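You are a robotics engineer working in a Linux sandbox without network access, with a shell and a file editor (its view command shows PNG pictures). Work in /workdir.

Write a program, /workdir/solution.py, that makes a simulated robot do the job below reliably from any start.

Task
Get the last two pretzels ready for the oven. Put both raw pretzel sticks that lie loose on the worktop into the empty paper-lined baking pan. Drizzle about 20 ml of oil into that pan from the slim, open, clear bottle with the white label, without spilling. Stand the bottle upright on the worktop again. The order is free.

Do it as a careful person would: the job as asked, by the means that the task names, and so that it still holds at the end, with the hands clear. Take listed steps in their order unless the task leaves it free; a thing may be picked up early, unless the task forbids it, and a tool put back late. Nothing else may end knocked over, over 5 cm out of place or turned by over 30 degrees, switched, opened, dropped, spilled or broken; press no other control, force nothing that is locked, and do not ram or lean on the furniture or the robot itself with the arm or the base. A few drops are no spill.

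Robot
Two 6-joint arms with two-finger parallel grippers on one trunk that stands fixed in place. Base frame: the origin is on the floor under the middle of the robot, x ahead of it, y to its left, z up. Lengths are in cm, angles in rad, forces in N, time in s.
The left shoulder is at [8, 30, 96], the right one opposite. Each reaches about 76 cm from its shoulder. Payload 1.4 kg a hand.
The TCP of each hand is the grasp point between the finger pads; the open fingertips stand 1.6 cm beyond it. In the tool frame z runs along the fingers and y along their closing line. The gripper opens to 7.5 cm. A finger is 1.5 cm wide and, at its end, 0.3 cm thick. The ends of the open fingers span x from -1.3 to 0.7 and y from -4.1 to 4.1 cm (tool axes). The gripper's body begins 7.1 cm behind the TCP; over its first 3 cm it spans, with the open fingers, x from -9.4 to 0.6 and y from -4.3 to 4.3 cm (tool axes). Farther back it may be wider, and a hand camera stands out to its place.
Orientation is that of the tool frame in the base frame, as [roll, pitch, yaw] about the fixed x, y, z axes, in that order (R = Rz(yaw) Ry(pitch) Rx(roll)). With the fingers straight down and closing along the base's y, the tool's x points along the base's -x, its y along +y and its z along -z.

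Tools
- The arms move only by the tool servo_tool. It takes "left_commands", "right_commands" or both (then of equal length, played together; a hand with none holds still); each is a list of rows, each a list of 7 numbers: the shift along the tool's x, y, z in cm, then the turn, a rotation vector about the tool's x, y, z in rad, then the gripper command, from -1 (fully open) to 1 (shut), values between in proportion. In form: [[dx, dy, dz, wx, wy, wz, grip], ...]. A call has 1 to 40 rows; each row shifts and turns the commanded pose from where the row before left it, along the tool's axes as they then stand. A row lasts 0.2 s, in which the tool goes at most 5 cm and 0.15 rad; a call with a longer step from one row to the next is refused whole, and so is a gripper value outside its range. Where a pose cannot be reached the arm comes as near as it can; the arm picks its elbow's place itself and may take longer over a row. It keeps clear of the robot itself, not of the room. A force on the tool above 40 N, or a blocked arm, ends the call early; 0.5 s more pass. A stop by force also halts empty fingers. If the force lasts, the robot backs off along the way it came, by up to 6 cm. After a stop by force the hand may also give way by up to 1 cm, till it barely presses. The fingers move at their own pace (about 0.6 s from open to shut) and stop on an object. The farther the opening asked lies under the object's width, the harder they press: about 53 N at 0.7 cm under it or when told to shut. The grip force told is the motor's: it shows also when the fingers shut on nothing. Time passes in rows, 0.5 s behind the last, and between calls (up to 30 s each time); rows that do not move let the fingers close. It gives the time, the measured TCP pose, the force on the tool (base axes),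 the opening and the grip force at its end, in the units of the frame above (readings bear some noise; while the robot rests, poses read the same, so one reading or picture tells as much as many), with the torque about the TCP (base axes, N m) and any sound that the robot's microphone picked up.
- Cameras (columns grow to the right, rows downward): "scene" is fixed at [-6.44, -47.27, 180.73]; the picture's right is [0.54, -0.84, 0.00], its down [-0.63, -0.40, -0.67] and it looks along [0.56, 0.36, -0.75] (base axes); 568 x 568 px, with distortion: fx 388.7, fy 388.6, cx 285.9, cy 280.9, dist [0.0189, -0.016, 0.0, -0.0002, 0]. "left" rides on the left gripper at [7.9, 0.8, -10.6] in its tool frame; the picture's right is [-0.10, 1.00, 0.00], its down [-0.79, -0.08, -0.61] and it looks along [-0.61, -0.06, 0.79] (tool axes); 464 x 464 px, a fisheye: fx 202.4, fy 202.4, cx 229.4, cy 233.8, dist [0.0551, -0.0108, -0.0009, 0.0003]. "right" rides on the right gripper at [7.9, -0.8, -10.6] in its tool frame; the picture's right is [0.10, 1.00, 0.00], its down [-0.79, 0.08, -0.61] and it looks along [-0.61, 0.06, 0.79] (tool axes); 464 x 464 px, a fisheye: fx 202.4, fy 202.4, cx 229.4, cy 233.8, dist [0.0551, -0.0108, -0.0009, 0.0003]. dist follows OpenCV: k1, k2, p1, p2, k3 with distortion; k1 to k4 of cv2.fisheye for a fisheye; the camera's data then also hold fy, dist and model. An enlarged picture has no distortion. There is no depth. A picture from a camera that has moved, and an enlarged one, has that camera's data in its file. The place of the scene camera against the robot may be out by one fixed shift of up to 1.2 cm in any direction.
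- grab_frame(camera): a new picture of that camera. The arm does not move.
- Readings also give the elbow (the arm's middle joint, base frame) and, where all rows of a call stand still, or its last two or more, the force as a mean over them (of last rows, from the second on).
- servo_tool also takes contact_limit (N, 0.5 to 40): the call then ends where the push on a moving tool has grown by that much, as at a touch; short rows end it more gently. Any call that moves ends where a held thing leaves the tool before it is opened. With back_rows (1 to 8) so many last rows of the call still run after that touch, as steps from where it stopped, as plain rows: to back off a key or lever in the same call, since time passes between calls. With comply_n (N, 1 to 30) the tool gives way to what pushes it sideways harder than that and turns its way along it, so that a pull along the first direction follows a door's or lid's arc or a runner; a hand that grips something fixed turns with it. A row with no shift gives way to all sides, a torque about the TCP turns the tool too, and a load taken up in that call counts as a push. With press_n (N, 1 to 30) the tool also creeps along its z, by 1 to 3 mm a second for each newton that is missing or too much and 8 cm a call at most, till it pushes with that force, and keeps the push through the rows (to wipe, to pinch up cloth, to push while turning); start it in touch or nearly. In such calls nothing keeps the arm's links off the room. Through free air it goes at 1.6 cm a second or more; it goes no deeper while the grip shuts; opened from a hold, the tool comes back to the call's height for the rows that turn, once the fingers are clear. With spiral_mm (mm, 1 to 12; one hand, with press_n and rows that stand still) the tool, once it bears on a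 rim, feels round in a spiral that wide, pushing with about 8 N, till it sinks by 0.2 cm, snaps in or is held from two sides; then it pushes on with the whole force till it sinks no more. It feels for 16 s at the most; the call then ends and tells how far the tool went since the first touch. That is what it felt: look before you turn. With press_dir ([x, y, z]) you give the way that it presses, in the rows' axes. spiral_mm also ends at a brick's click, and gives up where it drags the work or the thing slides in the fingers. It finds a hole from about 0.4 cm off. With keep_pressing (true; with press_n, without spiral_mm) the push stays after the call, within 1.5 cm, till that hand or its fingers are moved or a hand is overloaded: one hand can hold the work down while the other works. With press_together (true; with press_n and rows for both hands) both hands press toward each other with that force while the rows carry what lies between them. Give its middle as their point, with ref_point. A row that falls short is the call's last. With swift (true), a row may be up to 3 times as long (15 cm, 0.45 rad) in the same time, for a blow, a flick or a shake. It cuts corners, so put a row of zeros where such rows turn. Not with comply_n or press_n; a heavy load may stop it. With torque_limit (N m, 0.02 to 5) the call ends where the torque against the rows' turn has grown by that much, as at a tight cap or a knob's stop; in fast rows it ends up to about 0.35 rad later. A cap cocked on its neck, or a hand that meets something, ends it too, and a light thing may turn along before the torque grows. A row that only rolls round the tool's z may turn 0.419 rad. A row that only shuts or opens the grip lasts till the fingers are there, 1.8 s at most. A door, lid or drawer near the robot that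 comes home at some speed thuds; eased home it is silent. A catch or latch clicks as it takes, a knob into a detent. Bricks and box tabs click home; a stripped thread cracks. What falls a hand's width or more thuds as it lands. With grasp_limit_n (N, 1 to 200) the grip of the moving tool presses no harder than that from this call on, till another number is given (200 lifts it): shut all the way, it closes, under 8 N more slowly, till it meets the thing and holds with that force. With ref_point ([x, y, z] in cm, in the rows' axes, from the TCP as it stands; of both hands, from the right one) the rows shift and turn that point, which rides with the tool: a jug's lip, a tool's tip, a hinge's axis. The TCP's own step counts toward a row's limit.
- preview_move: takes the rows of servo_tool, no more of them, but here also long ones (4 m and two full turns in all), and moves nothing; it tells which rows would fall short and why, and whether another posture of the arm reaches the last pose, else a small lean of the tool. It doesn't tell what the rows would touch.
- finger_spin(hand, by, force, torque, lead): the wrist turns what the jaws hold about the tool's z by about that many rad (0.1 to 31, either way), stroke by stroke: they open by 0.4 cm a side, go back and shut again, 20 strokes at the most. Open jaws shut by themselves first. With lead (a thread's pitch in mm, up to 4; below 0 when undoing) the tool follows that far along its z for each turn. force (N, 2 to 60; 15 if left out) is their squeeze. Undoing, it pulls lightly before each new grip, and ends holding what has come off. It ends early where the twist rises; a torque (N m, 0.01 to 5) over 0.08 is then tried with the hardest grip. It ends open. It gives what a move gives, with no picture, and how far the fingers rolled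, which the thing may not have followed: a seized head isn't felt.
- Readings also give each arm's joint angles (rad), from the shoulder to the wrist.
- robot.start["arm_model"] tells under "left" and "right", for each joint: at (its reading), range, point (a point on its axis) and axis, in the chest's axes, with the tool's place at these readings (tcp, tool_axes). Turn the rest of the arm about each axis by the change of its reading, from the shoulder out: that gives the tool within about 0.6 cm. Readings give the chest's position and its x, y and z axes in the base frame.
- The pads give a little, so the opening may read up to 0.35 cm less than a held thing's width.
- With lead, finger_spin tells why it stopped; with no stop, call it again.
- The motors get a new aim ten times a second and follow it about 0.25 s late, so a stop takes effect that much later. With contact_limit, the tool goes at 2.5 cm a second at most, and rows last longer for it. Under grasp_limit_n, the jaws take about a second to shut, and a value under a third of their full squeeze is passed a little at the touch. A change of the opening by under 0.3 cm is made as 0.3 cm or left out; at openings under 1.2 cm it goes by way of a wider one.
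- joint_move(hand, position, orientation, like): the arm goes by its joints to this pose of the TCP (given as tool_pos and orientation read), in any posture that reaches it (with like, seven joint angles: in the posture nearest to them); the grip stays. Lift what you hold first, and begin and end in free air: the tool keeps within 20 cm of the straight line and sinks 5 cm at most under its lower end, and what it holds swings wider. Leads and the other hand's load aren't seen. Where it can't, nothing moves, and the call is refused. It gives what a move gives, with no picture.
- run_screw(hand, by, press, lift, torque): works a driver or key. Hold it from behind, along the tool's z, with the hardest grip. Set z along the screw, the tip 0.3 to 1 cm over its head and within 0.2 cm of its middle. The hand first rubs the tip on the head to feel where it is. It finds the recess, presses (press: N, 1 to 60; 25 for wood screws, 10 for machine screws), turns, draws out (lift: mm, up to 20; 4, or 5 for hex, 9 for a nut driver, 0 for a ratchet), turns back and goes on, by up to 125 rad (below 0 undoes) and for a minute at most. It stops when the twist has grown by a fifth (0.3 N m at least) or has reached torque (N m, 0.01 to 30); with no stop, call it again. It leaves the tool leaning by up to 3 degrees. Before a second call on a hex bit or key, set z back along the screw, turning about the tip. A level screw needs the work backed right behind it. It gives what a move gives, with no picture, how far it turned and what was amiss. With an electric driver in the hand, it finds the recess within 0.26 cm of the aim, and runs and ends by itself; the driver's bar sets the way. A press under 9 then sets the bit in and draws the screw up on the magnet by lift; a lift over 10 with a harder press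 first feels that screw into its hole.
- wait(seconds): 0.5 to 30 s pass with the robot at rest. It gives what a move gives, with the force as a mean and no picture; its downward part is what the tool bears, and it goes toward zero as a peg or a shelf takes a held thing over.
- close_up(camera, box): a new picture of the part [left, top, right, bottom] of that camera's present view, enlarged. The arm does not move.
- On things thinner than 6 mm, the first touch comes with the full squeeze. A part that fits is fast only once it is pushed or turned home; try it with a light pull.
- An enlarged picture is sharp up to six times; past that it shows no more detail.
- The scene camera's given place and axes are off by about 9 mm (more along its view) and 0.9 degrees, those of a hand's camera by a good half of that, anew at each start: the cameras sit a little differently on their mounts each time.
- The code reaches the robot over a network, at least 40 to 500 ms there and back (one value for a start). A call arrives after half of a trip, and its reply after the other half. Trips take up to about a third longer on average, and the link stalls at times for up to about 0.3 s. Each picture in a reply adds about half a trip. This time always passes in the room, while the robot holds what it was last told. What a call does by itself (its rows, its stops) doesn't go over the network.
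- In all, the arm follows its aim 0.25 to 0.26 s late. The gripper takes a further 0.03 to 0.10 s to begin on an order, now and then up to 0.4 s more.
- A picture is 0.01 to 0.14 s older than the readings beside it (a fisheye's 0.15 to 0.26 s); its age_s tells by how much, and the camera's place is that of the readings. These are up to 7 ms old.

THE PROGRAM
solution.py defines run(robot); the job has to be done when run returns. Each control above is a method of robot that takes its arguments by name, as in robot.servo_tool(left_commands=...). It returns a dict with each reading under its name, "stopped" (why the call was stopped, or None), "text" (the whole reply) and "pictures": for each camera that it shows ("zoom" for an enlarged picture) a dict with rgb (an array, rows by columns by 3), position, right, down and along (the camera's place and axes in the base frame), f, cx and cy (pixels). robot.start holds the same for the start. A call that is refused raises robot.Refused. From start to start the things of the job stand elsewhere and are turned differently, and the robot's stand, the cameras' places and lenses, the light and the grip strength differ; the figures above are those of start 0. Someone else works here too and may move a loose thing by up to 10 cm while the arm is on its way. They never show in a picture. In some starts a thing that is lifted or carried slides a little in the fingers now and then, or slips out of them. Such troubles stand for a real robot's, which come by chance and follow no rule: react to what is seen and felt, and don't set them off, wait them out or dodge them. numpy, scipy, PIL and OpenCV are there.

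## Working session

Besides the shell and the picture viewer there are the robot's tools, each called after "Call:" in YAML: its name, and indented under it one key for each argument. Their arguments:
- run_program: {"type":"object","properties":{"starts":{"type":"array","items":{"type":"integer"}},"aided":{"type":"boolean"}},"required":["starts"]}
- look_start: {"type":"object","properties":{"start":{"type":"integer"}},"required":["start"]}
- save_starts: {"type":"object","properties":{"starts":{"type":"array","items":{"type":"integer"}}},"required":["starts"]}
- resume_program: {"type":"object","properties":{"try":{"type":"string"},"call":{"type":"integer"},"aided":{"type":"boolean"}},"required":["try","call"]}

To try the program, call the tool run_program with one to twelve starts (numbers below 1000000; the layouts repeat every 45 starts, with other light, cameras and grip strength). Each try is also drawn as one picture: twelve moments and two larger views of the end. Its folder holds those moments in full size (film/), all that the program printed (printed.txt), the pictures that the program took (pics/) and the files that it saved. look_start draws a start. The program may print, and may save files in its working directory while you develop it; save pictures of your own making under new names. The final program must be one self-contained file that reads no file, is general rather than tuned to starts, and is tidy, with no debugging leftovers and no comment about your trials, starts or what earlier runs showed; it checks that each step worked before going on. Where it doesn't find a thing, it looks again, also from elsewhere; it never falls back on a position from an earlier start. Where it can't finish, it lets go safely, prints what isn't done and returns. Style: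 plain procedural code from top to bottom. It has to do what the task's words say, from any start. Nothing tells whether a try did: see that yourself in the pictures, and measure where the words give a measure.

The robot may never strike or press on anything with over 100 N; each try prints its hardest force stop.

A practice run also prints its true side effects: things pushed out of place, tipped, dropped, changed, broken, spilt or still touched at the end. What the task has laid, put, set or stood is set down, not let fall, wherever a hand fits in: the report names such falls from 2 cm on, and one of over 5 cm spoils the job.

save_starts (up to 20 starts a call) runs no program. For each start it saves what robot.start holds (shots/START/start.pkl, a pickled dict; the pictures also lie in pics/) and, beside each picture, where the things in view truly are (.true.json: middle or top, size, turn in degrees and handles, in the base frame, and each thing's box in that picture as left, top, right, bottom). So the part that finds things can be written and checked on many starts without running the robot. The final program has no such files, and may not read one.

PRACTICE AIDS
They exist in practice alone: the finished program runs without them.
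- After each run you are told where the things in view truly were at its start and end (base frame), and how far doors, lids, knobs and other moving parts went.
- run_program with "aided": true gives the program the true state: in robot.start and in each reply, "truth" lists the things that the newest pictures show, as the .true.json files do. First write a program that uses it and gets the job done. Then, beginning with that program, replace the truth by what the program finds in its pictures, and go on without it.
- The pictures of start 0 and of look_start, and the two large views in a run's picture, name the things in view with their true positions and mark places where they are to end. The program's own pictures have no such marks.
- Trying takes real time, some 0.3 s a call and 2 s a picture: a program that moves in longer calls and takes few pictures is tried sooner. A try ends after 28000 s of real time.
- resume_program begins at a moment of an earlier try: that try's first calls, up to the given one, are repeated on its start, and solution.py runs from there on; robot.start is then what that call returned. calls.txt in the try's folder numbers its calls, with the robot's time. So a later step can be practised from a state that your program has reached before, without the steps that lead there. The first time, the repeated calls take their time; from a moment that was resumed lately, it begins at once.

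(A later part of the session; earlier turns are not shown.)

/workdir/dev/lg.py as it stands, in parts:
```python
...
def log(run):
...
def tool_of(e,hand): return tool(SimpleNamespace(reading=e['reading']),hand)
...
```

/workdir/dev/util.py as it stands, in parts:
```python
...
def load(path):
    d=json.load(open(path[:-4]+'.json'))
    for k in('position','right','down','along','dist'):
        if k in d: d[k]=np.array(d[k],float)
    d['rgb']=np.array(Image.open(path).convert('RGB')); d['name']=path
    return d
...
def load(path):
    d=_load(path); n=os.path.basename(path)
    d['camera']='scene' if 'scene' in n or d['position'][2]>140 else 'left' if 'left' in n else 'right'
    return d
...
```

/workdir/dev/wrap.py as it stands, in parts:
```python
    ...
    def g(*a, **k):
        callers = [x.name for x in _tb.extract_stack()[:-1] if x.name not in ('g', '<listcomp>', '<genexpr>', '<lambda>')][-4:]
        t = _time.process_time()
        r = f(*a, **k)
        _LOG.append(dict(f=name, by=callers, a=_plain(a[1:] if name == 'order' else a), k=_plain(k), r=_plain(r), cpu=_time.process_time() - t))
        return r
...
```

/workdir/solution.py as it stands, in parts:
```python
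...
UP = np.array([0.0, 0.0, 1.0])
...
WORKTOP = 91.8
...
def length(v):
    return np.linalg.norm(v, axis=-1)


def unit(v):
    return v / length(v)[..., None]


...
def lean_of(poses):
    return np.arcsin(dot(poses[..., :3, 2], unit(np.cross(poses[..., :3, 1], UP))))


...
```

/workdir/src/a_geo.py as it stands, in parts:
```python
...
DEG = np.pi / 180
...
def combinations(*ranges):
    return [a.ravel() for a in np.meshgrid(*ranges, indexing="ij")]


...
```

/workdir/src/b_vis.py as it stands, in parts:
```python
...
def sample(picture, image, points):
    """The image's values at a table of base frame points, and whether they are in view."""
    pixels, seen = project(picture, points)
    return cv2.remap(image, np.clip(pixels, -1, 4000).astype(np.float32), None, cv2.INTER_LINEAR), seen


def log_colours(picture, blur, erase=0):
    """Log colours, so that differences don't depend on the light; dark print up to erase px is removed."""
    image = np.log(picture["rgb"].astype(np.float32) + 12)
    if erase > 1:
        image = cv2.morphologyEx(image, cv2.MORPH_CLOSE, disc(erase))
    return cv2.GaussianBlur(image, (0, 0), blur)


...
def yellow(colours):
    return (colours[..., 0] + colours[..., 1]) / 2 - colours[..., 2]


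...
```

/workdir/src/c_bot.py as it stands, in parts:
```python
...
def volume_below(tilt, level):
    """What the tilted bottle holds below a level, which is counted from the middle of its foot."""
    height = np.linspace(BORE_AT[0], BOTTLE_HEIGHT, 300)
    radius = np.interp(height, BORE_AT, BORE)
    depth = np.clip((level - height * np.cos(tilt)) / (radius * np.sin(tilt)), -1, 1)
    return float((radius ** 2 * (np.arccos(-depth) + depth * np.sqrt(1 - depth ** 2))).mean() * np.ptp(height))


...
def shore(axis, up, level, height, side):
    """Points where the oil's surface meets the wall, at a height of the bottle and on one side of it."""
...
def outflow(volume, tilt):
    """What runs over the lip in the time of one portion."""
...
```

View /tmp/m.png

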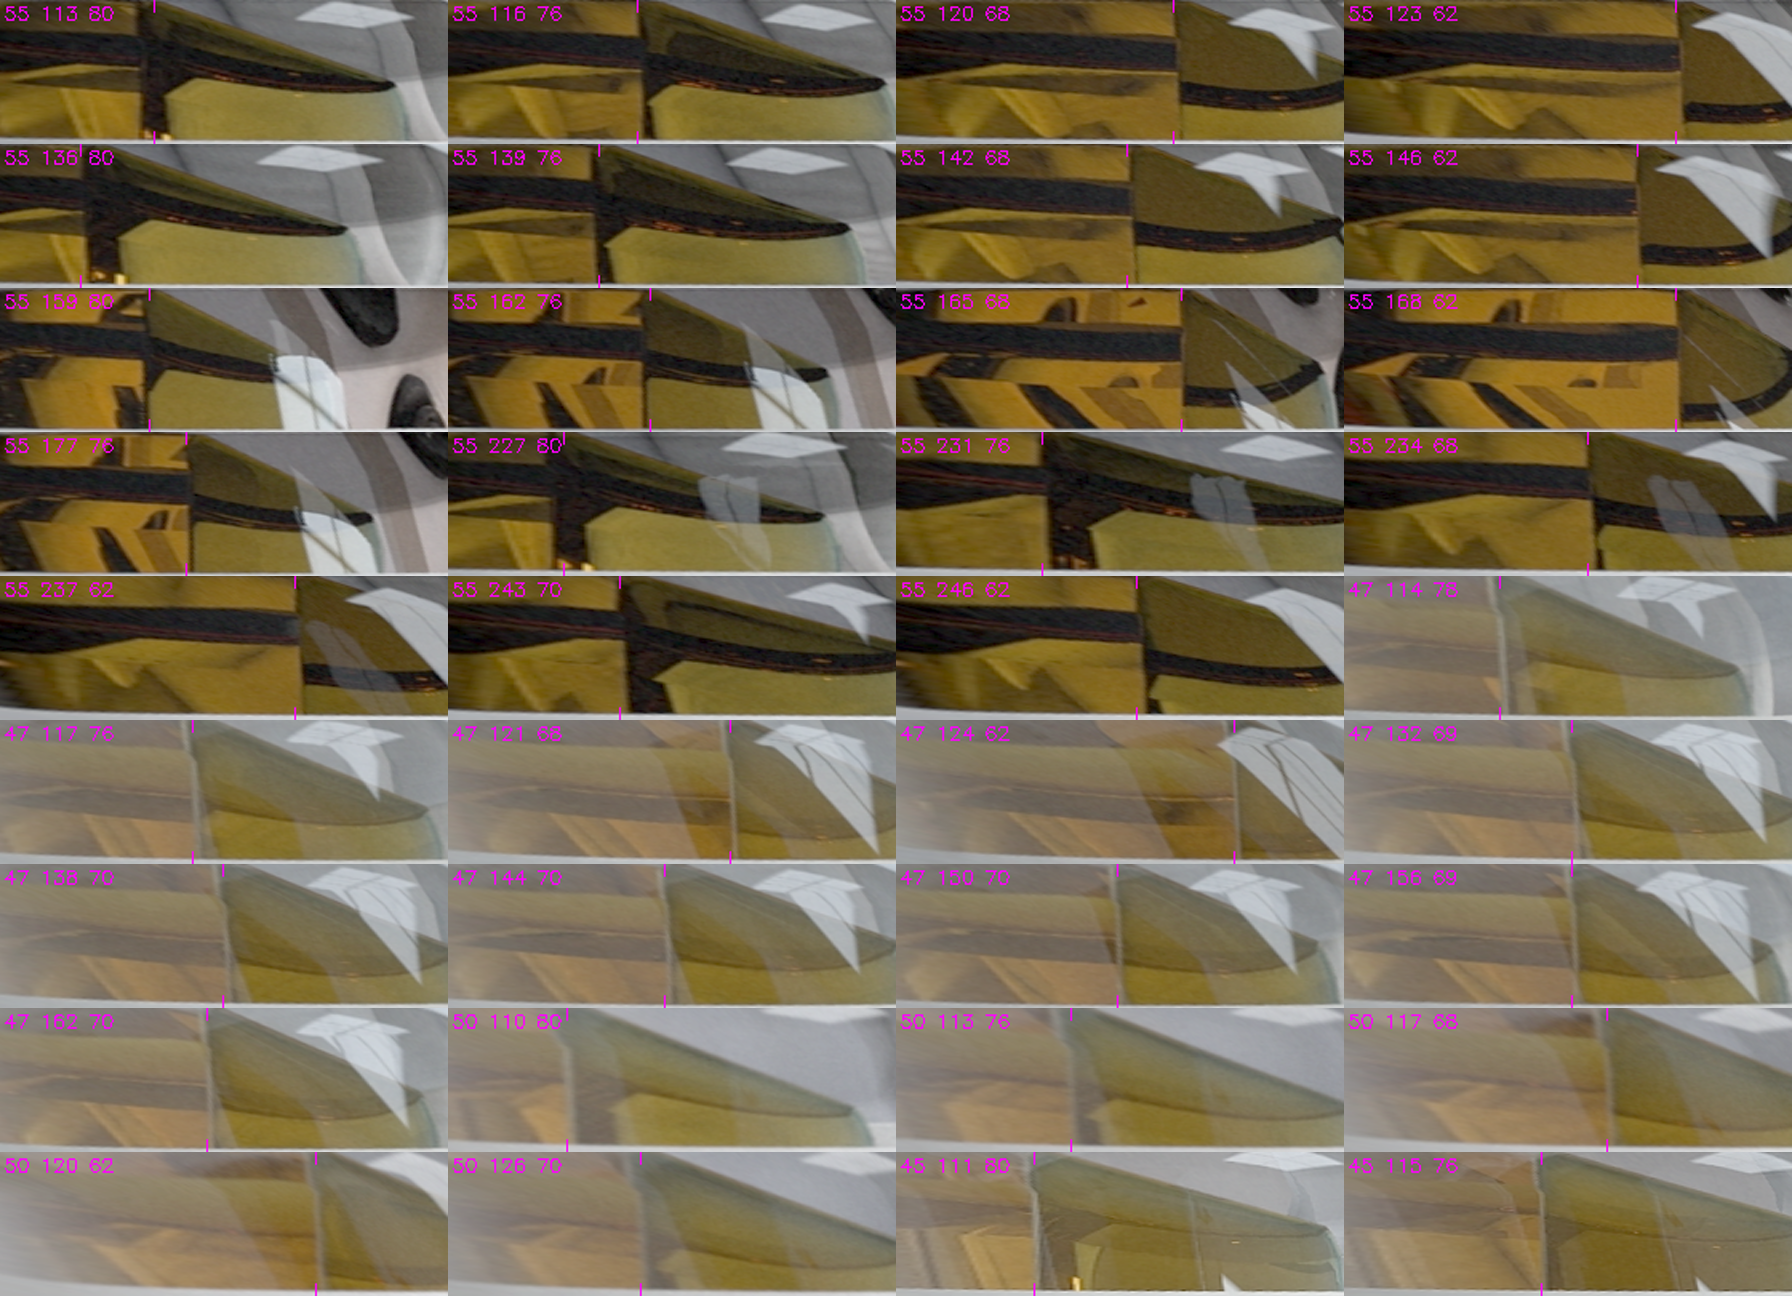

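```bash
cd /workdir/dev; cat > p5.py <<'E'
from lg import *
G=pickle.load(open('/tmp/gauges.pkl','rb'))
def oil_level2(picture, foot, axis, up, w=(1,1,1), dark=12):
    image = log_colours(picture, 0.7)
    tint = yellow(image) - np.median(yellow(image)[image[..., 2] > np.percentile(image[..., 2], 70)])
    layers = np.dstack([image[..., 2] - tint, tint, image[..., 0] - image[..., 1], image[..., 0]])
    near = np.sign((picture["position"] - foot) @ np.cross(axis, up))
    level, slope = combinations(np.arange(-1.2, 2.3, 0.0125), np.arange(-0.06, 0.061, 0.02))
    height = np.linspace(0.4, 1.65, 26)
    line = level[:, None] + slope[:, None] * (height - 1)
    above, on, below, deep = (sample(picture, layers, foot + shore(axis, up, line + d, height, near))[0]
                              for d in (0.06, 0, -0.06, -0.25))
    pale = np.tanh((on - np.maximum(above, below))[..., 0] / 0.15)
    redder = np.tanh((below - above)[..., 2] / 0.1)
    step = np.tanh(np.abs(below - above)[..., 3] / 0.2)
    amber = np.clip(np.maximum(below, deep)[..., 1] / 0.25, 0, 1)
    cues=[np.maximum(pale,0),redder,step]
    scores = (sum(a*c for a,c in zip(w,cues)) * amber).sum(1) / np.maximum(amber.sum(1),0.65*len(height)) / sum(w)
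    off=np.abs(level - level[scores.argmax()])
    weights = np.exp((scores - scores.max()) / 0.03) * (off < 0.1)
    return np.average(level, weights=weights), scores.max(), scores.max()-scores[off>0.15].max()
if __name__=='__main__':
  for w in ((1,1,0),(1,1,1),(2,2,1)):
    print(w)
    R=[oil_level2(g['pic'],g['foot'],g['axis'],g['up'],w) for g in G]
    for run in sorted({g['run'] for g in G}):
        S=[(g,r) for g,r in zip(G,R) if g['run']==run]
        if run[-2:] in('55','47'): print(run[-2:],' '.join('%.1f(%.0f,%.0f)'%(volume_below(np.arccos(g['axis']@g['up']),r[0]),100*r[1],100*r[2]) for g,r in S))
        else: print(run[-2:],'dl',np.array([100*(r[0]-g['r'][0]) for g,r in S]),'min q %.2f prom %.2f'%(min(r[1] for g,r in S),min(r[2] for g,r in S)))
E
python3 p5.py
```

```text
(1, 1, 0)
45 dl [-0.  -0.1 -0.1 -0.2 -0.1  0.1 -0.2] min q 0.85 prom 0.51
47 84.3(77,59) 83.4(75,54) 86.1(85,61) 86.8(78,51) 70.0(51,28) 68.6(61,40) 67.6(61,37) 68.4(66,39) 68.9(54,28) 62.7(64,42)
48 dl [ 0.1 -0.2  0.1 -0.2  0.   0.   0.1] min q 0.74 prom 0.46
50 dl [ 0.1 -0.  -0.  -0.1  0. ] min q 0.62 prom 0.43
51 dl [-0.1 -0.1 -0.3 -0.4 -0.2 -0.1  0. ] min q 0.72 prom 0.52
52 dl [-0.1 -0.2 -0.1 -0.1 -0.1 -0.1 -0.1 -0. ] min q 0.83 prom 0.60
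55 93.6(49,19) 85.3(51,25) 84.6(51,18) 85.4(40,9) 61.8(37,8) 65.2(57,33) 66.5(55,23) 70.3(36,4) 92.2(56,17) 88.6(64,21) 85.9(51,13) 84.9(50,15) 83.4(62,19) 68.1(37,12) 65.8(47,11) 69.7(55,20) 71.7(57,30) 52.0(52,24) 53.4(54,21)
59 dl [-0.1  0.  -0.  -0.1 -0.  -0.   0.   0. ] min q 0.73 prom 0.46
64 dl [-0.1  0.  -0.  -0.3 -0.  -0.1 -0.  -0.2 -0.1 -0.   0.2 -0.2] min q 0.74 prom 0.49
(1, 1, 1)
45 dl [ 0.2 -0.1  0.  -0.3 -0.2  0.  -0.1] min q 0.84 prom 0.52
47 84.6(70,42) 83.6(70,44) 86.2(79,47) 86.7(76,38) 70.2(59,24) 68.7(64,30) 67.7(66,31) 68.4(66,31) 69.1(60,27) 62.7(65,32)
48 dl [ 0.6  0.   0.3 -0.3  0.  -0.   0.3] min q 0.72 prom 0.45
50 dl [ 0.5  0.1  0.2 -0.   0.1] min q 0.67 prom 0.45
51 dl [-0.   0.1 -0.2 -0.4 -0.3 -0.2  0.1] min q 0.69 prom 0.43
52 dl [ 0.3 -0.1  0.1  0.  -0.1  0.   0.   0.1] min q 0.80 prom 0.50
55 89.2(56,20) 84.9(66,29) 84.7(63,22) 85.6(57,15) 61.1(56,13) 63.7(67,35) 66.5(66,19) 70.2(53,11) 91.7(66,9) 87.5(72,15) 86.0(65,21) 85.0(66,17) 83.4(73,15) 66.5(55,14) 66.1(63,16) 69.8(68,28) 71.7(70,34) 52.0(67,24) 53.6(67,27)
59 dl [ 0.4  0.1  0.2 -0.2  0.1  0.1  0.2  0.1] min q 0.76 prom 0.33
64 dl [ 0.4  0.2 -0.1 -0.4  0.   0.   0.  -0.3 -0.1 -0.1  0.1 -0.3] min q 0.77 prom 0.46
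(2, 2, 1)
45 dl [ 0.1 -0.1 -0.  -0.3 -0.1  0.  -0.1] min q 0.84 prom 0.53
47 84.4(73,49) 83.5(72,48) 86.2(81,53) 86.8(77,43) 70.1(56,26) 68.6(63,35) 67.7(64,35) 68.4(66,35) 69.0(57,28) 62.7(64,38)
48 dl [ 0.4 -0.1  0.2 -0.2  0.  -0.   0.2] min q 0.75 prom 0.46
50 dl [ 0.3  0.1  0.1 -0.   0. ] min q 0.65 prom 0.45
51 dl [-0.   0.  -0.3 -0.4 -0.3 -0.1  0.1] min q 0.71 prom 0.49
52 dl [ 0.1 -0.1 -0.  -0.  -0.1 -0.  -0.   0. ] min q 0.81 prom 0.53
55 91.4(51,21) 85.0(60,29) 84.7(58,20) 85.5(50,12) 61.3(48,11) 64.3(63,34) 66.5(61,22) 70.2(46,9) 92.0(62,12) 88.1(69,18) 86.0(59,18) 85.0(60,17) 83.4(69,17) 67.0(48,14) 66.0(57,14) 69.8(63,25) 71.7(65,32) 52.0(61,25) 53.5(62,25)
59 dl [ 0.2  0.   0.1 -0.1  0.   0.1  0.1  0.1] min q 0.76 prom 0.39
64 dl [ 0.2  0.1 -0.  -0.4 -0.  -0.  -0.  -0.2 -0.1 -0.   0.1 -0.2] min q 0.76 prom 0.47
```

```bash
cd /workdir/dev; cat > p6.py <<'E'
from lg import *
D={}
for run in sorted(d.split('/')[-2] for d in glob.glob('/workdir/runs/012_start*/log.pkl')):
    S=[];V=None;L=log(run)
    for i,e in enumerate(L):
        if e['f']=='first_gauges' and e['r']: V=np.median([g.volume for g in e['r']]); S=[]; D[run[-2:]+'_%d'%e['n']]=(V,S)
        if e['f']=='pour_portion':
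            t=e['a'][2]; hold=e['a'][1]
            o=[x for x in L[:i] if x['f']=='order'][-2:]
        if e['f']=='oil_gone' and e['r'] is not None: S.append((t,e['r']))
pickle.dump(D,open('/tmp/pours.pkl','wb'))
for k,(V,S) in D.items():
    if not S: continue
    best=None
    for lead in np.arange(-3,4,0.05):
        p=0;P=[]
        for t,g in S: p+=outflow(V-p,t+lead*DEG); P.append(p)
        c=sum((p-g)**2 for p,(t,g) in zip(P,S))
        if best is None or c<best[0]: best=c,lead,P
    print(k,'V %.0f lead %.2f'%(V,best[1]),' '.join('%.1f:%.1f(%.1f)'%(t/DEG,g,p) for (t,g),p in zip(S,best[2])))
E
python3 p6.py
```

```text
45_101 V 89 lead 1.55 94.1:12.1(11.2) 93.4:14.2(15.1) 93.8:19.9(19.7)
47_103 V 85 lead 1.65 94.3:15.7(11.8) 92.9:17.5(13.4) 93.0:18.3(15.0) 93.2:17.5(17.1) 93.9:16.9(21.1) 94.7:23.4(27.5)
48_104 V 89 lead 1.95 94.0:16.1(14.0) 92.6:16.3(15.9) 93.5:18.7(20.8)
50_100 V 77 lead 2.85 94.7:20.4(20.2)
51_108 V 79 lead 1.10 94.6:10.2(8.3) 94.3:11.2(12.4) 95.4:20.4(20.9)
52_100 V 84 lead 2.10 94.3:17.6(14.9) 92.5:17.8(16.1) 93.2:18.3(19.1) 93.6:20.4(23.1)
55_204 V 71 lead 2.70 95.1:18.4(18.6)
59_101 V 81 lead 1.55 94.5:12.9(11.1) 93.7:14.7(14.2) 94.2:17.9(18.5) 93.9:19.2(20.6)
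64_163 V 84 lead 1.40 94.3:10.1(10.2)
64_194 V 73 lead -2.55 94.9:-0.7(0.0) 96.0:-0.7(0.0) 97.1:1.7(1.7)
```

```bash
cd /workdir/dev; python3 tl.py 012_start64 obs | cut -c1-170 | head -90
```

```text
== 012_start64
  9  23.5 sticks line_up 012_left (e[-0.2 -0.5] -0 odd0.5) (e[-0.4 -0.9] 1 odd0.6)
 11  25.0 sticks line_up 014_left (e[-0.2 -0.6] 0 odd0.8) (e[ 0.4 -0.7] 0 odd1.1)
 13  26.6 sticks line_up 016_left (e[ 0.1 -0.6] -1 odd0.4) (e[ 0.1 -0.5] 0 odd1.3)
 16  31.9 feel left -0.24 lean -6 cant 0
 16  31.9 sticks pick_stick 016_left (e[-0.  -0.5] -1 odd0.3) (e[-0.1 -0.4] -0 odd1.1)
 19  36.5 feel left -0.04 lean -6 cant 0
 29  51.4 MOVE True
 37  68.7 sticks line_up 045_left (e[-0.1 -0.4] -1 odd0.7) (X[64.5 68.8] odd9.0)
 39  70.2 sticks line_up 047_left (e[-0.2 -0.8] -2 odd0.3) (X[53.8 76.5] odd11.8)
 41  71.8 sticks line_up 049_left (e[ 0.3 -0.7] -2 odd0.4)
 44  77.0 feel left -0.25 lean -6 cant 0
 44  77.0 sticks pick_stick 049_left (e[ 0.2 -0.6] -2 odd0.4)
 47  81.1 feel left -0.05 lean -6 cant 0
 56  96.5 MOVE True
 64 111.7 sticks line_up 078_left (e[ 0.1 -1.2] 2 odd1.8) (e[-0.5 -0.1] -0 odd2.1)
 64 111.7 line_up None
 64 111.7 MOVE False
 72 125.2 sticks line_up 087_left (X[69.8 59.4] odd18.2)
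 72 125.2 line_up None
 72 125.2 MOVE False
 80 139.2 sticks line_up 096_left (X[62.9 69.4] odd11.5)
 82 143.8 sticks line_up 098_left (X[62.3 68.5] odd12.1)
 82 143.8 line_up None
 82 143.8 MOVE False
 87 150.6 plan_sticks None
 87 150.6 MOVE False
 95 166.2 sticks line_up 113_left (e[-0.8  0. ] 1 odd0.6) (e[ 0.2 -4.5] -29 odd9.6)
 95 166.2 line_up None
 95 166.2 MOVE False
103 181.4 sticks line_up 121_left (X[60.2 67.2] odd10.4)
105 191.6  NOTE ['line_up', 'travel'] left hand ou row 3 (row 3: the arm can't take that pose from this posture; short by 0.4 cm and 0.017 ra
106 192.5  NOTE ['line_up', 'travel'] left hand ou row 1 (row 1: the arm can't take that pose from this posture; short by 0.8 cm and 0.035 ra
107 193.3  NOTE ['line_up', 'travel'] left hand ou row 1 (row 1: the arm can't take that pose from this posture; short by 0.8 cm and 0.035 ra
107 193.3 line_up None
107 193.3 MOVE False
115 207.5 sticks line_up 134_left (X[60.7 67.9] odd9.7) (X[55.1 81.3] odd11.2)
117 210.5 sticks line_up 137_left
117 210.5 line_up None
117 210.5 MOVE False
126 226.0 sight close_in 145_right err [ 0.8 -0.5 -1.5] lean [0.1 2.8] q [0.64]
130 230.1 sight close_in 150_right err [ 1.2 -0.2 -1.2] lean [1.7 3.4] q [0.65]
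134 233.6 sight close_in 154_right err [ 0.7 -0.4 -0.8] lean [-0.5  2.4] q [0.65]
139 239.4 TAKEN right [0.69, 0.68] box [171, 30, 345, 204]
151 254.0 plumb [0.4 4. ] support 5.4
151 254.0 misread -3.2 side 1
154 257.6 oil 176_zoom tilt 80.2 (81) q0.82 V 83.1
157 260.6 oil 180_zoom tilt 75.0 (76) q0.86 V 83.4
160 263.8 oil 183_zoom tilt 68.0 (69) q0.90 V 84.9
163 266.8 oil 186_zoom tilt 62.2 (63) q0.86 V 85.5
166 275.1 PORTION 94.3 True
168 276.9 SLID 192_zoom [0.03, -0.0, -0.03] [-0.  -0.1 -5.3]
168 276.9 oil 192_zoom tilt 68.9 (70) q0.87 V 74.8
170 281.3  NOTE ['pour_portion', 'tilt_bottle'] right hand o row 2 (row 2: the arm is stretched; short by 0.4 cm and 0.035 rad)
171 282.1  NOTE ['pour_portion', 'tilt_bottle'] right hand o row 1 (row 1: the arm is stretched; short by 0.4 cm and 0.035 rad)
172 283.1  NOTE ['pour_portion', 'tilt_bottle'] right hand o row 1 (row 1: the arm is stretched; short by 0.3 cm and 0.052 rad)
172 283.1 PORTION 94.0 False
173 283.9  NOTE ['use_bottle', 'tilt_bottle'] right hand o row 1 (row 1: the arm is stretched; short by 1.0 cm and 0.052 rad)
174 284.7  NOTE ['use_bottle', 'tilt_bottle'] right hand o row 1 (row 1: the arm is stretched; short by 1.0 cm and 0.035 rad)
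175 285.5  NOTE ['use_bottle', 'tilt_bottle'] right hand o row 1 (row 1: the arm is stretched; short by 0.6 cm and 0.035 rad)
177 289.6 SLID 202_zoom [-0.02, 0.0, -0.11] [-0.   0.5 -5.5]
182 298.1 plumb [0.5 3.8] support 6.5
182 298.1 misread -3.2 side 1
183 299.8  NOTE ['read_gauge', 'tilt_bottle'] right hand o row 2 (row 2: the arm is stretched; short by 0.4 cm and 0.035 rad)
185 301.6 oil 210_zoom tilt 75.9 (77) q0.71 V 72.0
187 303.6 oil 212_zoom tilt 75.9 (77) q0.71 V 71.9
189 305.9  NOTE ['read_gauge', 'tilt_bottle'] right hand o row 1 (row 1: the arm is stretched; short by 1.0 cm and 0.017 rad)
191 307.7 oil 217_zoom tilt 68.6 (70) q0.81 V 74.0
194 310.7 oil 220_zoom tilt 62.1 (63) q0.86 V 75.0
196 312.3  NOTE ['pour_portion', 'tilt_bottle'] right hand o row 2 (row 2: the arm is stretched; short by 0.6 cm and 0.052 rad)
198 315.5  NOTE ['use_bottle', 'drizzle'] right hand o row 2 (row 2: the arm is stretched; short by 0.4 cm and 0.052 rad)
199 317.3 PORTION 94.9 True
201 319.1 oil 227_zoom tilt 68.8 (70) q0.77 V 74.6
203 320.6  NOTE ['pour_portion', 'tilt_bottle'] right hand o row 1 (row 1: the arm is stretched; short by 1.1 cm and 0.035 rad)
205 323.1  NOTE ['use_bottle', 'drizzle'] right hand o row 1 (row 1: the arm is stretched; short by 1.8 cm and 0.035 rad)
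206 324.9 PORTION 96.0 True
208 326.7 oil 235_zoom tilt 68.3 (69) q0.81 V 74.7
211 330.3  NOTE ['use_bottle', 'drizzle'] right hand o row 2 (row 2: the arm is stretched; short by 0.4 cm and 0.052 rad)
212 332.1 PORTION 97.1 True
214 333.9 SLID 241_zoom [0.31, -0.0, -0.01] [ 0.  -1.1 -2.9]
214 333.9 oil 241_zoom tilt 68.9 (70) q0.79 V 72.3
216 338.6  NOTE ['pour_portion', 'tilt_bottle'] right hand o row 1 (row 1: the arm is stretched; short by 0.6 cm and 0.052 rad)
217 339.4  NOTE ['pour_portion', 'tilt_bottle'] right hand o row 1 (row 1: the arm is stretched; short by 0.6 cm and 0.035 rad)
218 340.2  NOTE ['pour_portion', 'tilt_bottle'] right hand o row 1 (row 1: the arm is stretched; short by 0.7 cm and 0.035 rad)
218 340.2 PORTION 97.1 False
219 341.0  NOTE ['use_bottle', 'tilt_bottle'] right hand o row 1 (row 1: the arm is stretched; short by 1.3 cm and 0.017 rad)
220 341.8  NOTE ['use_bottle', 'tilt_bottle'] right hand o row 1 (row 1: the arm is stretched; short by 1.0 cm and 0.035 rad)
221 342.6  NOTE ['use_bottle', 'tilt_bottle'] right hand o row 1 (row 1: the arm is stretched; short by 0.8 cm and 0.035 rad)
222 346.6  NOTE ['carry_bottle', 'glide'] right hand o row 16 (row 16: the arm is stretched; short by 0.6 cm and 0.035 rad)
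223 346.6 SLID 251_zoom [0.65, -0.0, -0.13] [ 0.  -1.2 -3.1]
```

```bash
cd /workdir/dev; cat mv.py; python3 mv.py '012_start*' v | cut -c1-200 | head -90
```

```text
from lg import *
for run in sorted(d.split('/')[-2] for d in glob.glob('/workdir/runs/%s/log.pkl'%sys.argv[1])):
    L=log(run); last={}; first={}; out=[]
    for e in L:
        if e['f'] not in('order','start'): continue
        r=e['r']
        for t in r.get('truth',[]):
            n=t['name']
            if n not in('parchment sheet','baking pan'): continue
            c=np.array(t['centre'])
            first.setdefault(n,c)
            if n in last and length(c-last[n])>0.7:
                hand='left' if 'left_commands' in e['k'] else 'right'; T=tool_of(e,hand)
                out.append('%d %s %s %s%s'%(e['n'],n[:5],[b for b in e['by'] if b not in('follow','persist')][-2:],c-last[n],' z%.0f'%(T[2,3]-WORKTOP)))
            if n not in last or length(c-last[n])>0.7: last[n]=c
    print(run,{n[:5]:np.round(last[n]-first[n],1).tolist() for n in last}); 
    if len(sys.argv)>2: print('   '+'\n   '.join(out))
012_start45 {'bakin': [0.0, 0.0, 0.0], 'parch': [0.0, 0.0, 0.0]}
   
012_start47 {'bakin': [0.0, 0.0, 0.0], 'parch': [-2.4, -1.9, 0.7]}
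   24 parch ['put_down', 'glide'] [-1.8 -1.5  0.6] z5
   25 parch ['put_down', 'glide'] [-0.6 -0.4  0.1] z3
012_start48 {'bakin': [0.0, 0.0, 0.0], 'parch': [-6.3, 1.5, 0.7]}
   24 parch ['put_down', 'glide'] [-4.5 -1.4  0.2] z6
   50 parch ['put_down', 'glide'] [-1.5  2.   0.1] z6
   51 parch ['put_down', 'glide'] [-0.3  0.9  0.4] z3
012_start50 {'bakin': [0.0, 0.0, 0.0], 'parch': [2.9, 1.2, 0.4]}
   22 parch ['put_down', 'glide'] [2.9 1.2 0.4] z6
012_start51 {'bakin': [0.0, 0.0, 0.0], 'parch': [3.3, 0.9, 0.5]}
   21 parch ['put_down', 'glide'] [2.1 0.8 0.2] z7
   23 parch ['put_down', 'glide'] [0.5 1.  0.2] z4
   53 parch ['put_down', 'glide'] [ 0.7 -0.9  0.1] z5
012_start52 {'bakin': [0.0, 0.0, 0.0], 'parch': [-4.4, 2.4, 0.5]}
   21 parch ['put_down', 'glide'] [-2.6  0.3  0.1] z6
   22 parch ['put_down', 'glide'] [-0.5  0.5  0.1] z3
   47 parch ['put_down', 'glide'] [-1.3  1.6  0.3] z5
012_start55 {'bakin': [0.0, 0.0, 0.0], 'parch': [-1.4, 0.8, 0.1]}
   24 parch ['put_down', 'glide'] [-1.   0.1  0. ] z5
   53 parch ['release_stick', 'glide'] [-0.4  0.7  0.1] z5
012_start56 {'bakin': [0.0, 0.0, 0.0], 'parch': [-3.3, -3.8, 0.6]}
   21 parch ['put_down', 'glide'] [-1.7 -2.5  0.3] z5
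   46 parch ['put_down', 'glide'] [-1.6 -1.3  0.3] z5
012_start57 {'bakin': [0.0, 0.0, 0.0], 'parch': [-4.8, 0.4, 0.3]}
   24 parch ['put_down', 'glide'] [-3.7  1.8  0.4] z5
   54 parch ['put_down', 'glide'] [-1.1 -1.4 -0.1] z7
012_start58 {'bakin': [0.0, 0.0, 0.0], 'parch': [-0.8, -1.2, 0.1]}
   22 parch ['put_down', 'glide'] [-0.8 -1.2  0.1] z3
012_start59 {'bakin': [0.0, 0.0, 0.0], 'parch': [-0.8, 0.9, 0.0]}
   22 parch ['put_down', 'glide'] [-0.8  0.9  0. ] z6
012_start64 {'bakin': [0.0, 0.0, 0.0], 'parch': [-0.8, -3.5, 0.5]}
   24 parch ['put_down', 'glide'] [ 0.1 -2.3  0.4] z5
   25 parch ['put_down', 'glide'] [-0.5 -0.3  0.4] z3
   52 parch ['put_down', 'glide'] [-0.4 -0.9 -0.3] z2
```

```bash
cd /workdir/dev; cat k4.py; python3 k4.py '012_start*' | cut -c1-220 | head -60
```

```text
from lg import *
for run in sorted(d.split('/')[-2] for d in glob.glob('/workdir/runs/%s/log.pkl'%sys.argv[1])):
    L=log(run); row=[]; hand=None; t0=None
    for e in L:
        if e['f']!='order': continue
        k,r=e['k'],e['r']
        if k.get('grasp_limit_n',99)<10 and hand is None:
            hand='left' if 'left_commands' in k else 'right'; t0=r['time_s']; row=[]; T=tool_of(e,hand); head='%s %s lean %.0f cant %.0f:'%(run[9:],hand[0],lean_of(T)/DEG,np.arcsin(T[2,1])/DEG)
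            P0=[t for t in r.get('truth',[]) if t['name']=='parchment sheet']
        if hand and (hand+'_commands') in k:
            T=tool_of(e,hand); S=[t for t in r.get('truth',[]) if t['name']=='pretzel stick']
            s='%.0fs z%.0f o%.2f'%(r['time_s']-t0,T[2,3]-WORKTOP,r[hand+'_opening'])
            if S:
                t=min(S,key=lambda t:length(T[:3,3]-t['centre'])); z=np.array(t['corners'])[:,2]
                s+=' [%.1f %.1f]'%(t['foot_top_z'][0]-T[2,3],t['foot_top_z'][1]-T[2,3]) if 'foot_top_z' in t else ' (%.1f %.1f)'%(z.min()-T[2,3],z.max()-T[2,3])
            row.append(s+('!' if r['stopped'] else ''))
            if k.get('grasp_limit_n')==200: print(head,' | '.join(row)); hand=None
45 r lean 36 cant -32: 0s z3 o1.65 (-3.1 -2.3) | 7s z15 o1.28 (-7.1 -6.3) | 9s z5 o1.28 (-3.9 -3.2) | 10s z4 o1.28 (-2.9 -2.7) | 11s z4 o4.18 (-2.9 -2.7)
45 r lean 36 cant -12: 0s z3 o1.87 (-2.4 -1.9) | 5s z14 o1.21 (-6.3 -5.3)! | 8s z15 o1.17 (-6.9 -5.8) | 10s z7 o1.17 (-5.6 -4.9) | 12s z4 o1.17 (-3.3 -3.2) | 13s z4 o4.18 (-3.0 -3.0)
47 l lean -6 cant 0: 0s z1 o2.18 (-1.3 -0.7) | 5s z16 o1.80 (-5.2 -2.2) | 8s z5 o1.50 (-4.3 -2.1) | 10s z3 o1.50 (-1.9 -1.4) | 11s z3 o4.18 (-1.9 -1.5)
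47 l lean 42 cant 2: 0s z1 o2.14 (-1.3 -0.3) | 6s z15 o1.36 (-13.8 -13.2)! | 7s z17 o1.36 (-15.4 -15.1) | 10s z5 o1.36 (-4.0 -3.7) | 11s z2 o1.36 (-1.4 -0.9) | 13s z3 o4.18 (-1.6 -0.8)
48 r lean 42 cant -6: 0s z3 o2.14 (-2.3 -1.7) | 6s z15 o1.25 (-8.0 -3.8)! | 7s z16 o1.25 (-8.4 -3.7) | 9s z6 o1.25 (-4.9 -4.5) | 10s z4 o1.25 (-3.1 -2.2) | 12s z4 o4.16 (-2.8 -2.3)
48 l lean 42 cant 6: 0s z2 o1.89 (-1.4 -0.8) | 4s z14 o1.18 (-6.4 -1.5)! | 6s z16 o1.15 (-7.2 -1.0) | 8s z6 o1.15 (-5.7 -1.9) | 9s z3 o1.15 (-1.8 -1.2) | 10s z3 o4.16 (-1.8 -1.1)
50 r lean 37 cant -27: 0s z3 o1.69 (-2.8 -1.9) | 6s z14 o1.30 (-7.4 -3.9)! | 8s z15 o1.30 (-7.5 -3.9) | 9s z6 o1.30 (-4.4 -4.1) | 11s z4 o1.25 (-3.1 -2.5) | 13s z4 o4.24 (-3.1 -2.5)
50 r lean 36 cant -13: 0s z3 o1.90 (-2.4 -1.9) | 5s z14 o1.22 (-5.8 -4.0)! | 7s z16 o1.20 (-6.2 -4.3) | 8s z6 o1.20 (-5.2 -4.2) | 10s z4 o1.20 (-2.9 -2.8) | 12s z4 o4.19 (-2.9 -2.7)
51 l lean 36 cant 0: 0s z2 o1.78 (-2.0 -1.5) | 5s z15 o1.39 (-7.5 -5.9) | 7s z7 o1.06 (-6.1 -4.7)! | 9s z6 o1.13 (-4.9 -3.8) | 10s z4 o1.13 (-3.2 -1.8) | 12s z5 o4.21 (-3.2 -2.2)
51 l lean 43 cant 15: 0s z3 o1.91 (-2.9 -2.3) | 4s z12 o1.19 (-9.4 -3.6)! | 6s z17 o1.17 (-8.3 -4.3) | 8s z8 o1.15 (-6.3 -5.4) | 9s z5 o1.17 (-3.6 -1.6) | 11s z5 o4.25 (-3.7 -2.2)
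52 r lean 48 cant -21: 0s z2 o2.03 (-2.0 -1.4) | 6s z14 o1.59 (-6.9 -2.8) | 8s z6 o1.28 (-5.0 -3.4) | 10s z3 o1.28 (-2.5 -1.7) | 12s z3 o4.18 (-2.2 -1.8)
52 r lean 42 cant -9: 0s z2 o2.15 (-2.0 -1.6) | 6s z15 o1.13 (-7.3 -3.5)! | 8s z15 o1.10 (-7.7 -3.8) | 10s z5 o1.10 (-5.0 -2.6) | 11s z4 o1.10 (-3.4 -2.6) | 13s z4 o4.21 (-2.8 -2.1)
55 r lean 36 cant -16: 0s z2 o1.88 (-1.7 -1.3) | 4s z14 o1.20 (-6.3 -4.1)! | 7s z16 o1.18 (-5.3 -3.8) | 9s z5 o1.18 (-4.2 -3.0) | 11s z3 o1.18 (-2.0 -1.2) | 12s z3 o4.18 (-1.8 -1.1)
55 l lean 24 cant 12: 0s z2 o2.22 (-2.1 -1.1) | 5s z15 o1.20 (-6.4 -3.5)! | 6s z17 o1.18 (-6.8 -3.4) | 8s z6 o1.16 (-4.8 -3.9) | 9s z4 o1.16 (-3.1 -2.1) | 11s z4 o4.14 (-2.9 -2.1)
56 l lean -6 cant -3: 0s z2 o2.13 (-1.5 -0.5) | 4s z16 o1.40 (-5.4 -1.4) | 6s z5 o1.38 (-3.4 -2.1) | 8s z3 o1.38 (-2.0 -0.8) | 9s z3 o4.19 (-1.9 -1.4)
56 l lean -0 cant 0: 0s z1 o2.15 (-1.2 -0.6) | 5s z16 o1.45 (-4.8 -2.5) | 7s z5 o1.43 (-4.1 -2.5) | 8s z3 o1.43 (-1.9 -1.5) | 10s z2 o4.23 (-1.7 -1.4)
57 l lean 36 cant 6: 0s z3 o1.89 (-2.4 -1.8) | 5s z15 o1.26 (-8.3 -3.0)! | 6s z17 o1.26 (-10.6 -5.3) | 9s z5 o1.26 (-3.9 -2.9)! | 10s z5 o1.26 (-3.8 -2.8) | 11s z4 o1.29 (-2.7 -1.8) | 12s z4 o4.17 (-2.7 -1.7)
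57 l lean 36 cant 1: 0s z2 o2.27 (-2.1 -1.4) | 6s z14 o1.26 (-8.5 -4.7)! | 8s z17 o1.23 (-8.8 -4.4) | 10s z7 o1.23 (-6.3 -5.2) | 11s z4 o1.23 (-3.2 -3.0) | 13s z4 o4.23 (-3.3 -2.1)
58 l lean 12 cant 0: 0s z2 o2.31 (-1.6 -0.9) | 5s z16 o1.59 (-6.4 -4.1) | 7s z6 o1.29 (-4.7 -4.1) | 8s z3 o1.30 (-1.9 -1.4) | 10s z3 o4.19 (-2.4 -2.0)
58 l lean 36 cant 2: 0s z2 o2.28 (-1.5 -0.6) | 5s z15 o1.24 (-7.4 -5.0)! | 7s z16 o1.22 (-6.5 -5.4) | 9s z6 o1.22 (-5.7 -3.8) | 11s z3 o1.23 (-1.9 -1.4) | 12s z3 o4.23 (-1.9 -1.1)
59 r lean 37 cant -24: 0s z2 o1.70 (-2.3 -1.6) | 2s z13 o1.26 (-5.8 -2.8)! | 7s z15 o1.22 (-6.0 -4.7) | 9s z6 o1.22 (-5.1 -3.8) | 11s z3 o1.22 (-2.3 -1.6) | 13s z4 o4.22 (-2.4 -1.7)
59 r lean 42 cant -9: 0s z2 o2.07 (-2.1 -1.5) | 7s z15 o1.37 (-6.6 -3.7) | 10s z15 o1.37 (-13.4 -12.1)! | 12s z5 o1.37 (-3.7 -2.3) | 13s z3 o1.37 (-1.9 -0.5) | 14s z3 o4.14 (-1.7 -0.3)
64 l lean -6 cant -0: 0s z1 o2.17 (-1.3 -0.3) | 5s z15 o1.45 (-4.5 -2.3) | 7s z5 o1.43 (-3.3 -1.2) | 8s z3 o1.43 (-2.1 -0.7) | 10s z3 o4.22 (-1.7 -1.2)
64 l lean -6 cant -0: 0s z1 o2.17 (-1.2 -0.6) | 5s z16 o1.50 (-4.0 -1.7) | 8s z5 o1.46 (-3.8 -1.7) | 9s z2 o1.46 (-1.7 -0.9) | 10s z2 o4.18 (-1.5 -1.0)
```

```bash
cd /workdir/dev; grep -h -E "^ASTRIDE|^DOUGH_GRIP|PINCHED *=|DOUGH_GRIP.*=" ../runs/00[4-9]_start0/solution.py ../runs/010_start0/solution.py ../runs/011_start45/solution.py | head; python3 tl.py '012_start*' b | grep -E "==|SLID" | awk '{printf "%s ", ($1=="==")? "\n"$2 : "S"}'; cat > p7.py <<'E'
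from lg import *
for run in sorted(d.split('/')[-2] for d in glob.glob('/workdir/runs/%s/log.pkl'%sys.argv[1])):
    L=log(run); row=[]; hand=None
    for e in L:
        if e['f']!='order': continue
        k,r=e['k'],e['r']
        if k.get('grasp_limit_n',99)<10 and hand is None:
            hand='left' if 'left_commands' in k else 'right'; t0=r['time_s']; row=[]; T=tool_of(e,hand); head='%s %s l%.0f c%.0f:'%(run[9:],hand[0],lean_of(T)/DEG,np.arcsin(T[2,1])/DEG); n=0
        if hand and (hand+'_commands') in k:
            T=tool_of(e,hand); S=[t for t in r.get('truth',[]) if t['name']=='pretzel stick']
            if S and (n==0 or T[2,3]>WORKTOP+11):
                t=min(S,key=lambda t:length(T[:3,3]-t['centre'])); c=np.array(t['corners'])-T[:3,3]
                fwd=unit(np.cross(T[:3,1],UP)); u=c@fwd; c2=np.column_stack([u,c[:,2]])[np.argsort(u)]
                if n==0 and run[-2:]=='45': print(t)
                row.append('l%.0f back%s front%s'%(lean_of(T)/DEG,c2[:len(c2)//2].mean(0),c2[len(c2)//2:].mean(0)))
            n+=1
            if k.get('grasp_limit_n')==200: print(head,' | '.join(row[:1]+row[1:][-1:])); hand=None
E
echo; python3 p7.py '012_start*'
```

```text
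ASTRIDE, BESIDE, PINCHED, RELEASED = 5.4, 3.4, 1.25, 4.2
DOUGH_GRIP, BOTTLE_GRIP = 4, 30

012_start45 
012_start47 S S S 
012_start48 S 
012_start50 
012_start51 
012_start52 
012_start55 S S S S 
012_start56 
012_start57 
012_start58 
012_start59 
012_start64 S S S S 
{'name': 'pretzel stick', 'centre': [59.1, 3.5, 92.9], 'corners': [[60.3, -2.9, 92.4], [59.5, 10.8, 92.5], [58.0, 11.5, 92.8], [58.1, -3.2, 92.0]], 'top_z': 94.3}
45 r l36 c-32: l36 back[-7.  -2.9] front[ 7.2 -2.5] | l38 back[-5.3 -6.5] front[ 6.3 -6.7]
{'name': 'pretzel stick', 'centre': [49.5, 6.0, 92.8], 'corners': [[51.8, -0.2, 92.7], [47.5, 14.1, 92.6], [47.5, 14.1, 92.6], [49.0, -1.5, 92.2]], 'top_z': 94.6}
45 r l36 c-12: l36 back[-7.4 -2.2] front[ 7.8 -2. ] | l41 back[-4.6 -6.4] front[ 6.6 -5.9]
47 l l-6 c0: l-6 back[-7.4 -1.2] front[ 8.3 -0.7] | l-7 back[-5.4 -4.8] front[ 8.1 -2.2]
47 l l42 c2: l42 back[-6.7 -0.7] front[ 7.9 -0.8] | l51 back[ -7.9 -15.2] front[  4.6 -15.3]
48 r l42 c-6: l42 back[-8.2 -2.3] front[ 6.9 -1.9] | l47 back[-3.9 -8.2] front[ 7.5 -3.7]
48 l l42 c6: l42 back[-8.7 -0.8] front[ 5.7 -1.2] | l51 back[-3.3 -6.7] front[ 6.8 -1.2]
50 r l37 c-27: l37 back[-6.3 -2.3] front[ 8.4 -2.2] | l35 back[-5. -4.] front[ 4.9 -7.2]
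50 r l36 c-13: l36 back[-7.8 -2.4] front[ 8.  -1.9] | l39 back[-5.1 -5.7] front[ 6.1 -4.9]
51 l l36 c0: l36 back[-8.2 -1.5] front[ 7.6 -1.9] | l48 back[-5.4 -7.1] front[ 6.  -5.9]
51 l l43 c15: l43 back[-8.  -2.3] front[ 6.3 -2.7] | l56 back[-3.1 -8.2] front[ 6.7 -4.4]
52 r l48 c-21: l48 back[-7.2 -1.8] front[ 7.  -1.5] | l48 back[-4.9 -6.7] front[ 6.3 -3.4]
52 r l42 c-9: l42 back[-8.1 -1.9] front[ 7.8 -1.6] | l38 back[-4.8 -7. ] front[ 6.4 -3.8]
55 r l36 c-16: l36 back[-6.4 -1.6] front[ 8.9 -1.4] | l46 back[-4.2 -5.3] front[ 7.1 -4.1]
55 l l24 c12: l24 back[-7.1 -1.4] front[ 7.4 -1.6] | l34 back[-3.8 -6.4] front[ 6.6 -3.8]
56 l l-6 c-3: l-6 back[-7.5 -1. ] front[ 7.1 -0.8] | l-6 back[-5.6 -5.2] front[ 6.2 -2.1]
56 l l-0 c0: l-0 back[-7.4 -1.1] front[ 7.9 -0.8] | l-4 back[-5.9 -4.4] front[ 6.7 -2.9]
57 l l36 c6: l36 back[-7.9 -1.8] front[ 6.2 -2.2] | l52 back[-4.3 -9.5] front[ 5.5 -5.5]
57 l l36 c1: l36 back[-8.8 -1.4] front[ 6.9 -1.9] | l51 back[-3.7 -7.6] front[ 6.8 -5.1]
58 l l12 c0: l12 back[-8.  -0.9] front[ 7.7 -1.5] | l21 back[-5.6 -6.3] front[ 5.7 -4.6]
58 l l36 c2: l36 back[-6.8 -1. ] front[ 7.7 -1. ] | l50 back[-4.4 -6.1] front[ 6.  -5.5]
59 r l37 c-24: l37 back[-6.5 -2.1] front[ 7.8 -1.7] | l38 back[-4.8 -6. ] front[ 6.5 -5.2]
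59 r l42 c-9: l42 back[-7.5 -2. ] front[ 7.8 -1.8] | l46 back[ -5.7 -12.9] front[  6.1 -12.8]
64 l l-6 c-0: l-6 back[-6.7 -0.8] front[ 7.9 -0.6] | l-8 back[-4.8 -4.1] front[ 7.3 -2.3]
64 l l-6 c-0: l-6 back[-6.9 -1.1] front[ 8.4 -0.9] | l-11 back[-5.4 -3.5] front[ 7.8 -2. ]
```

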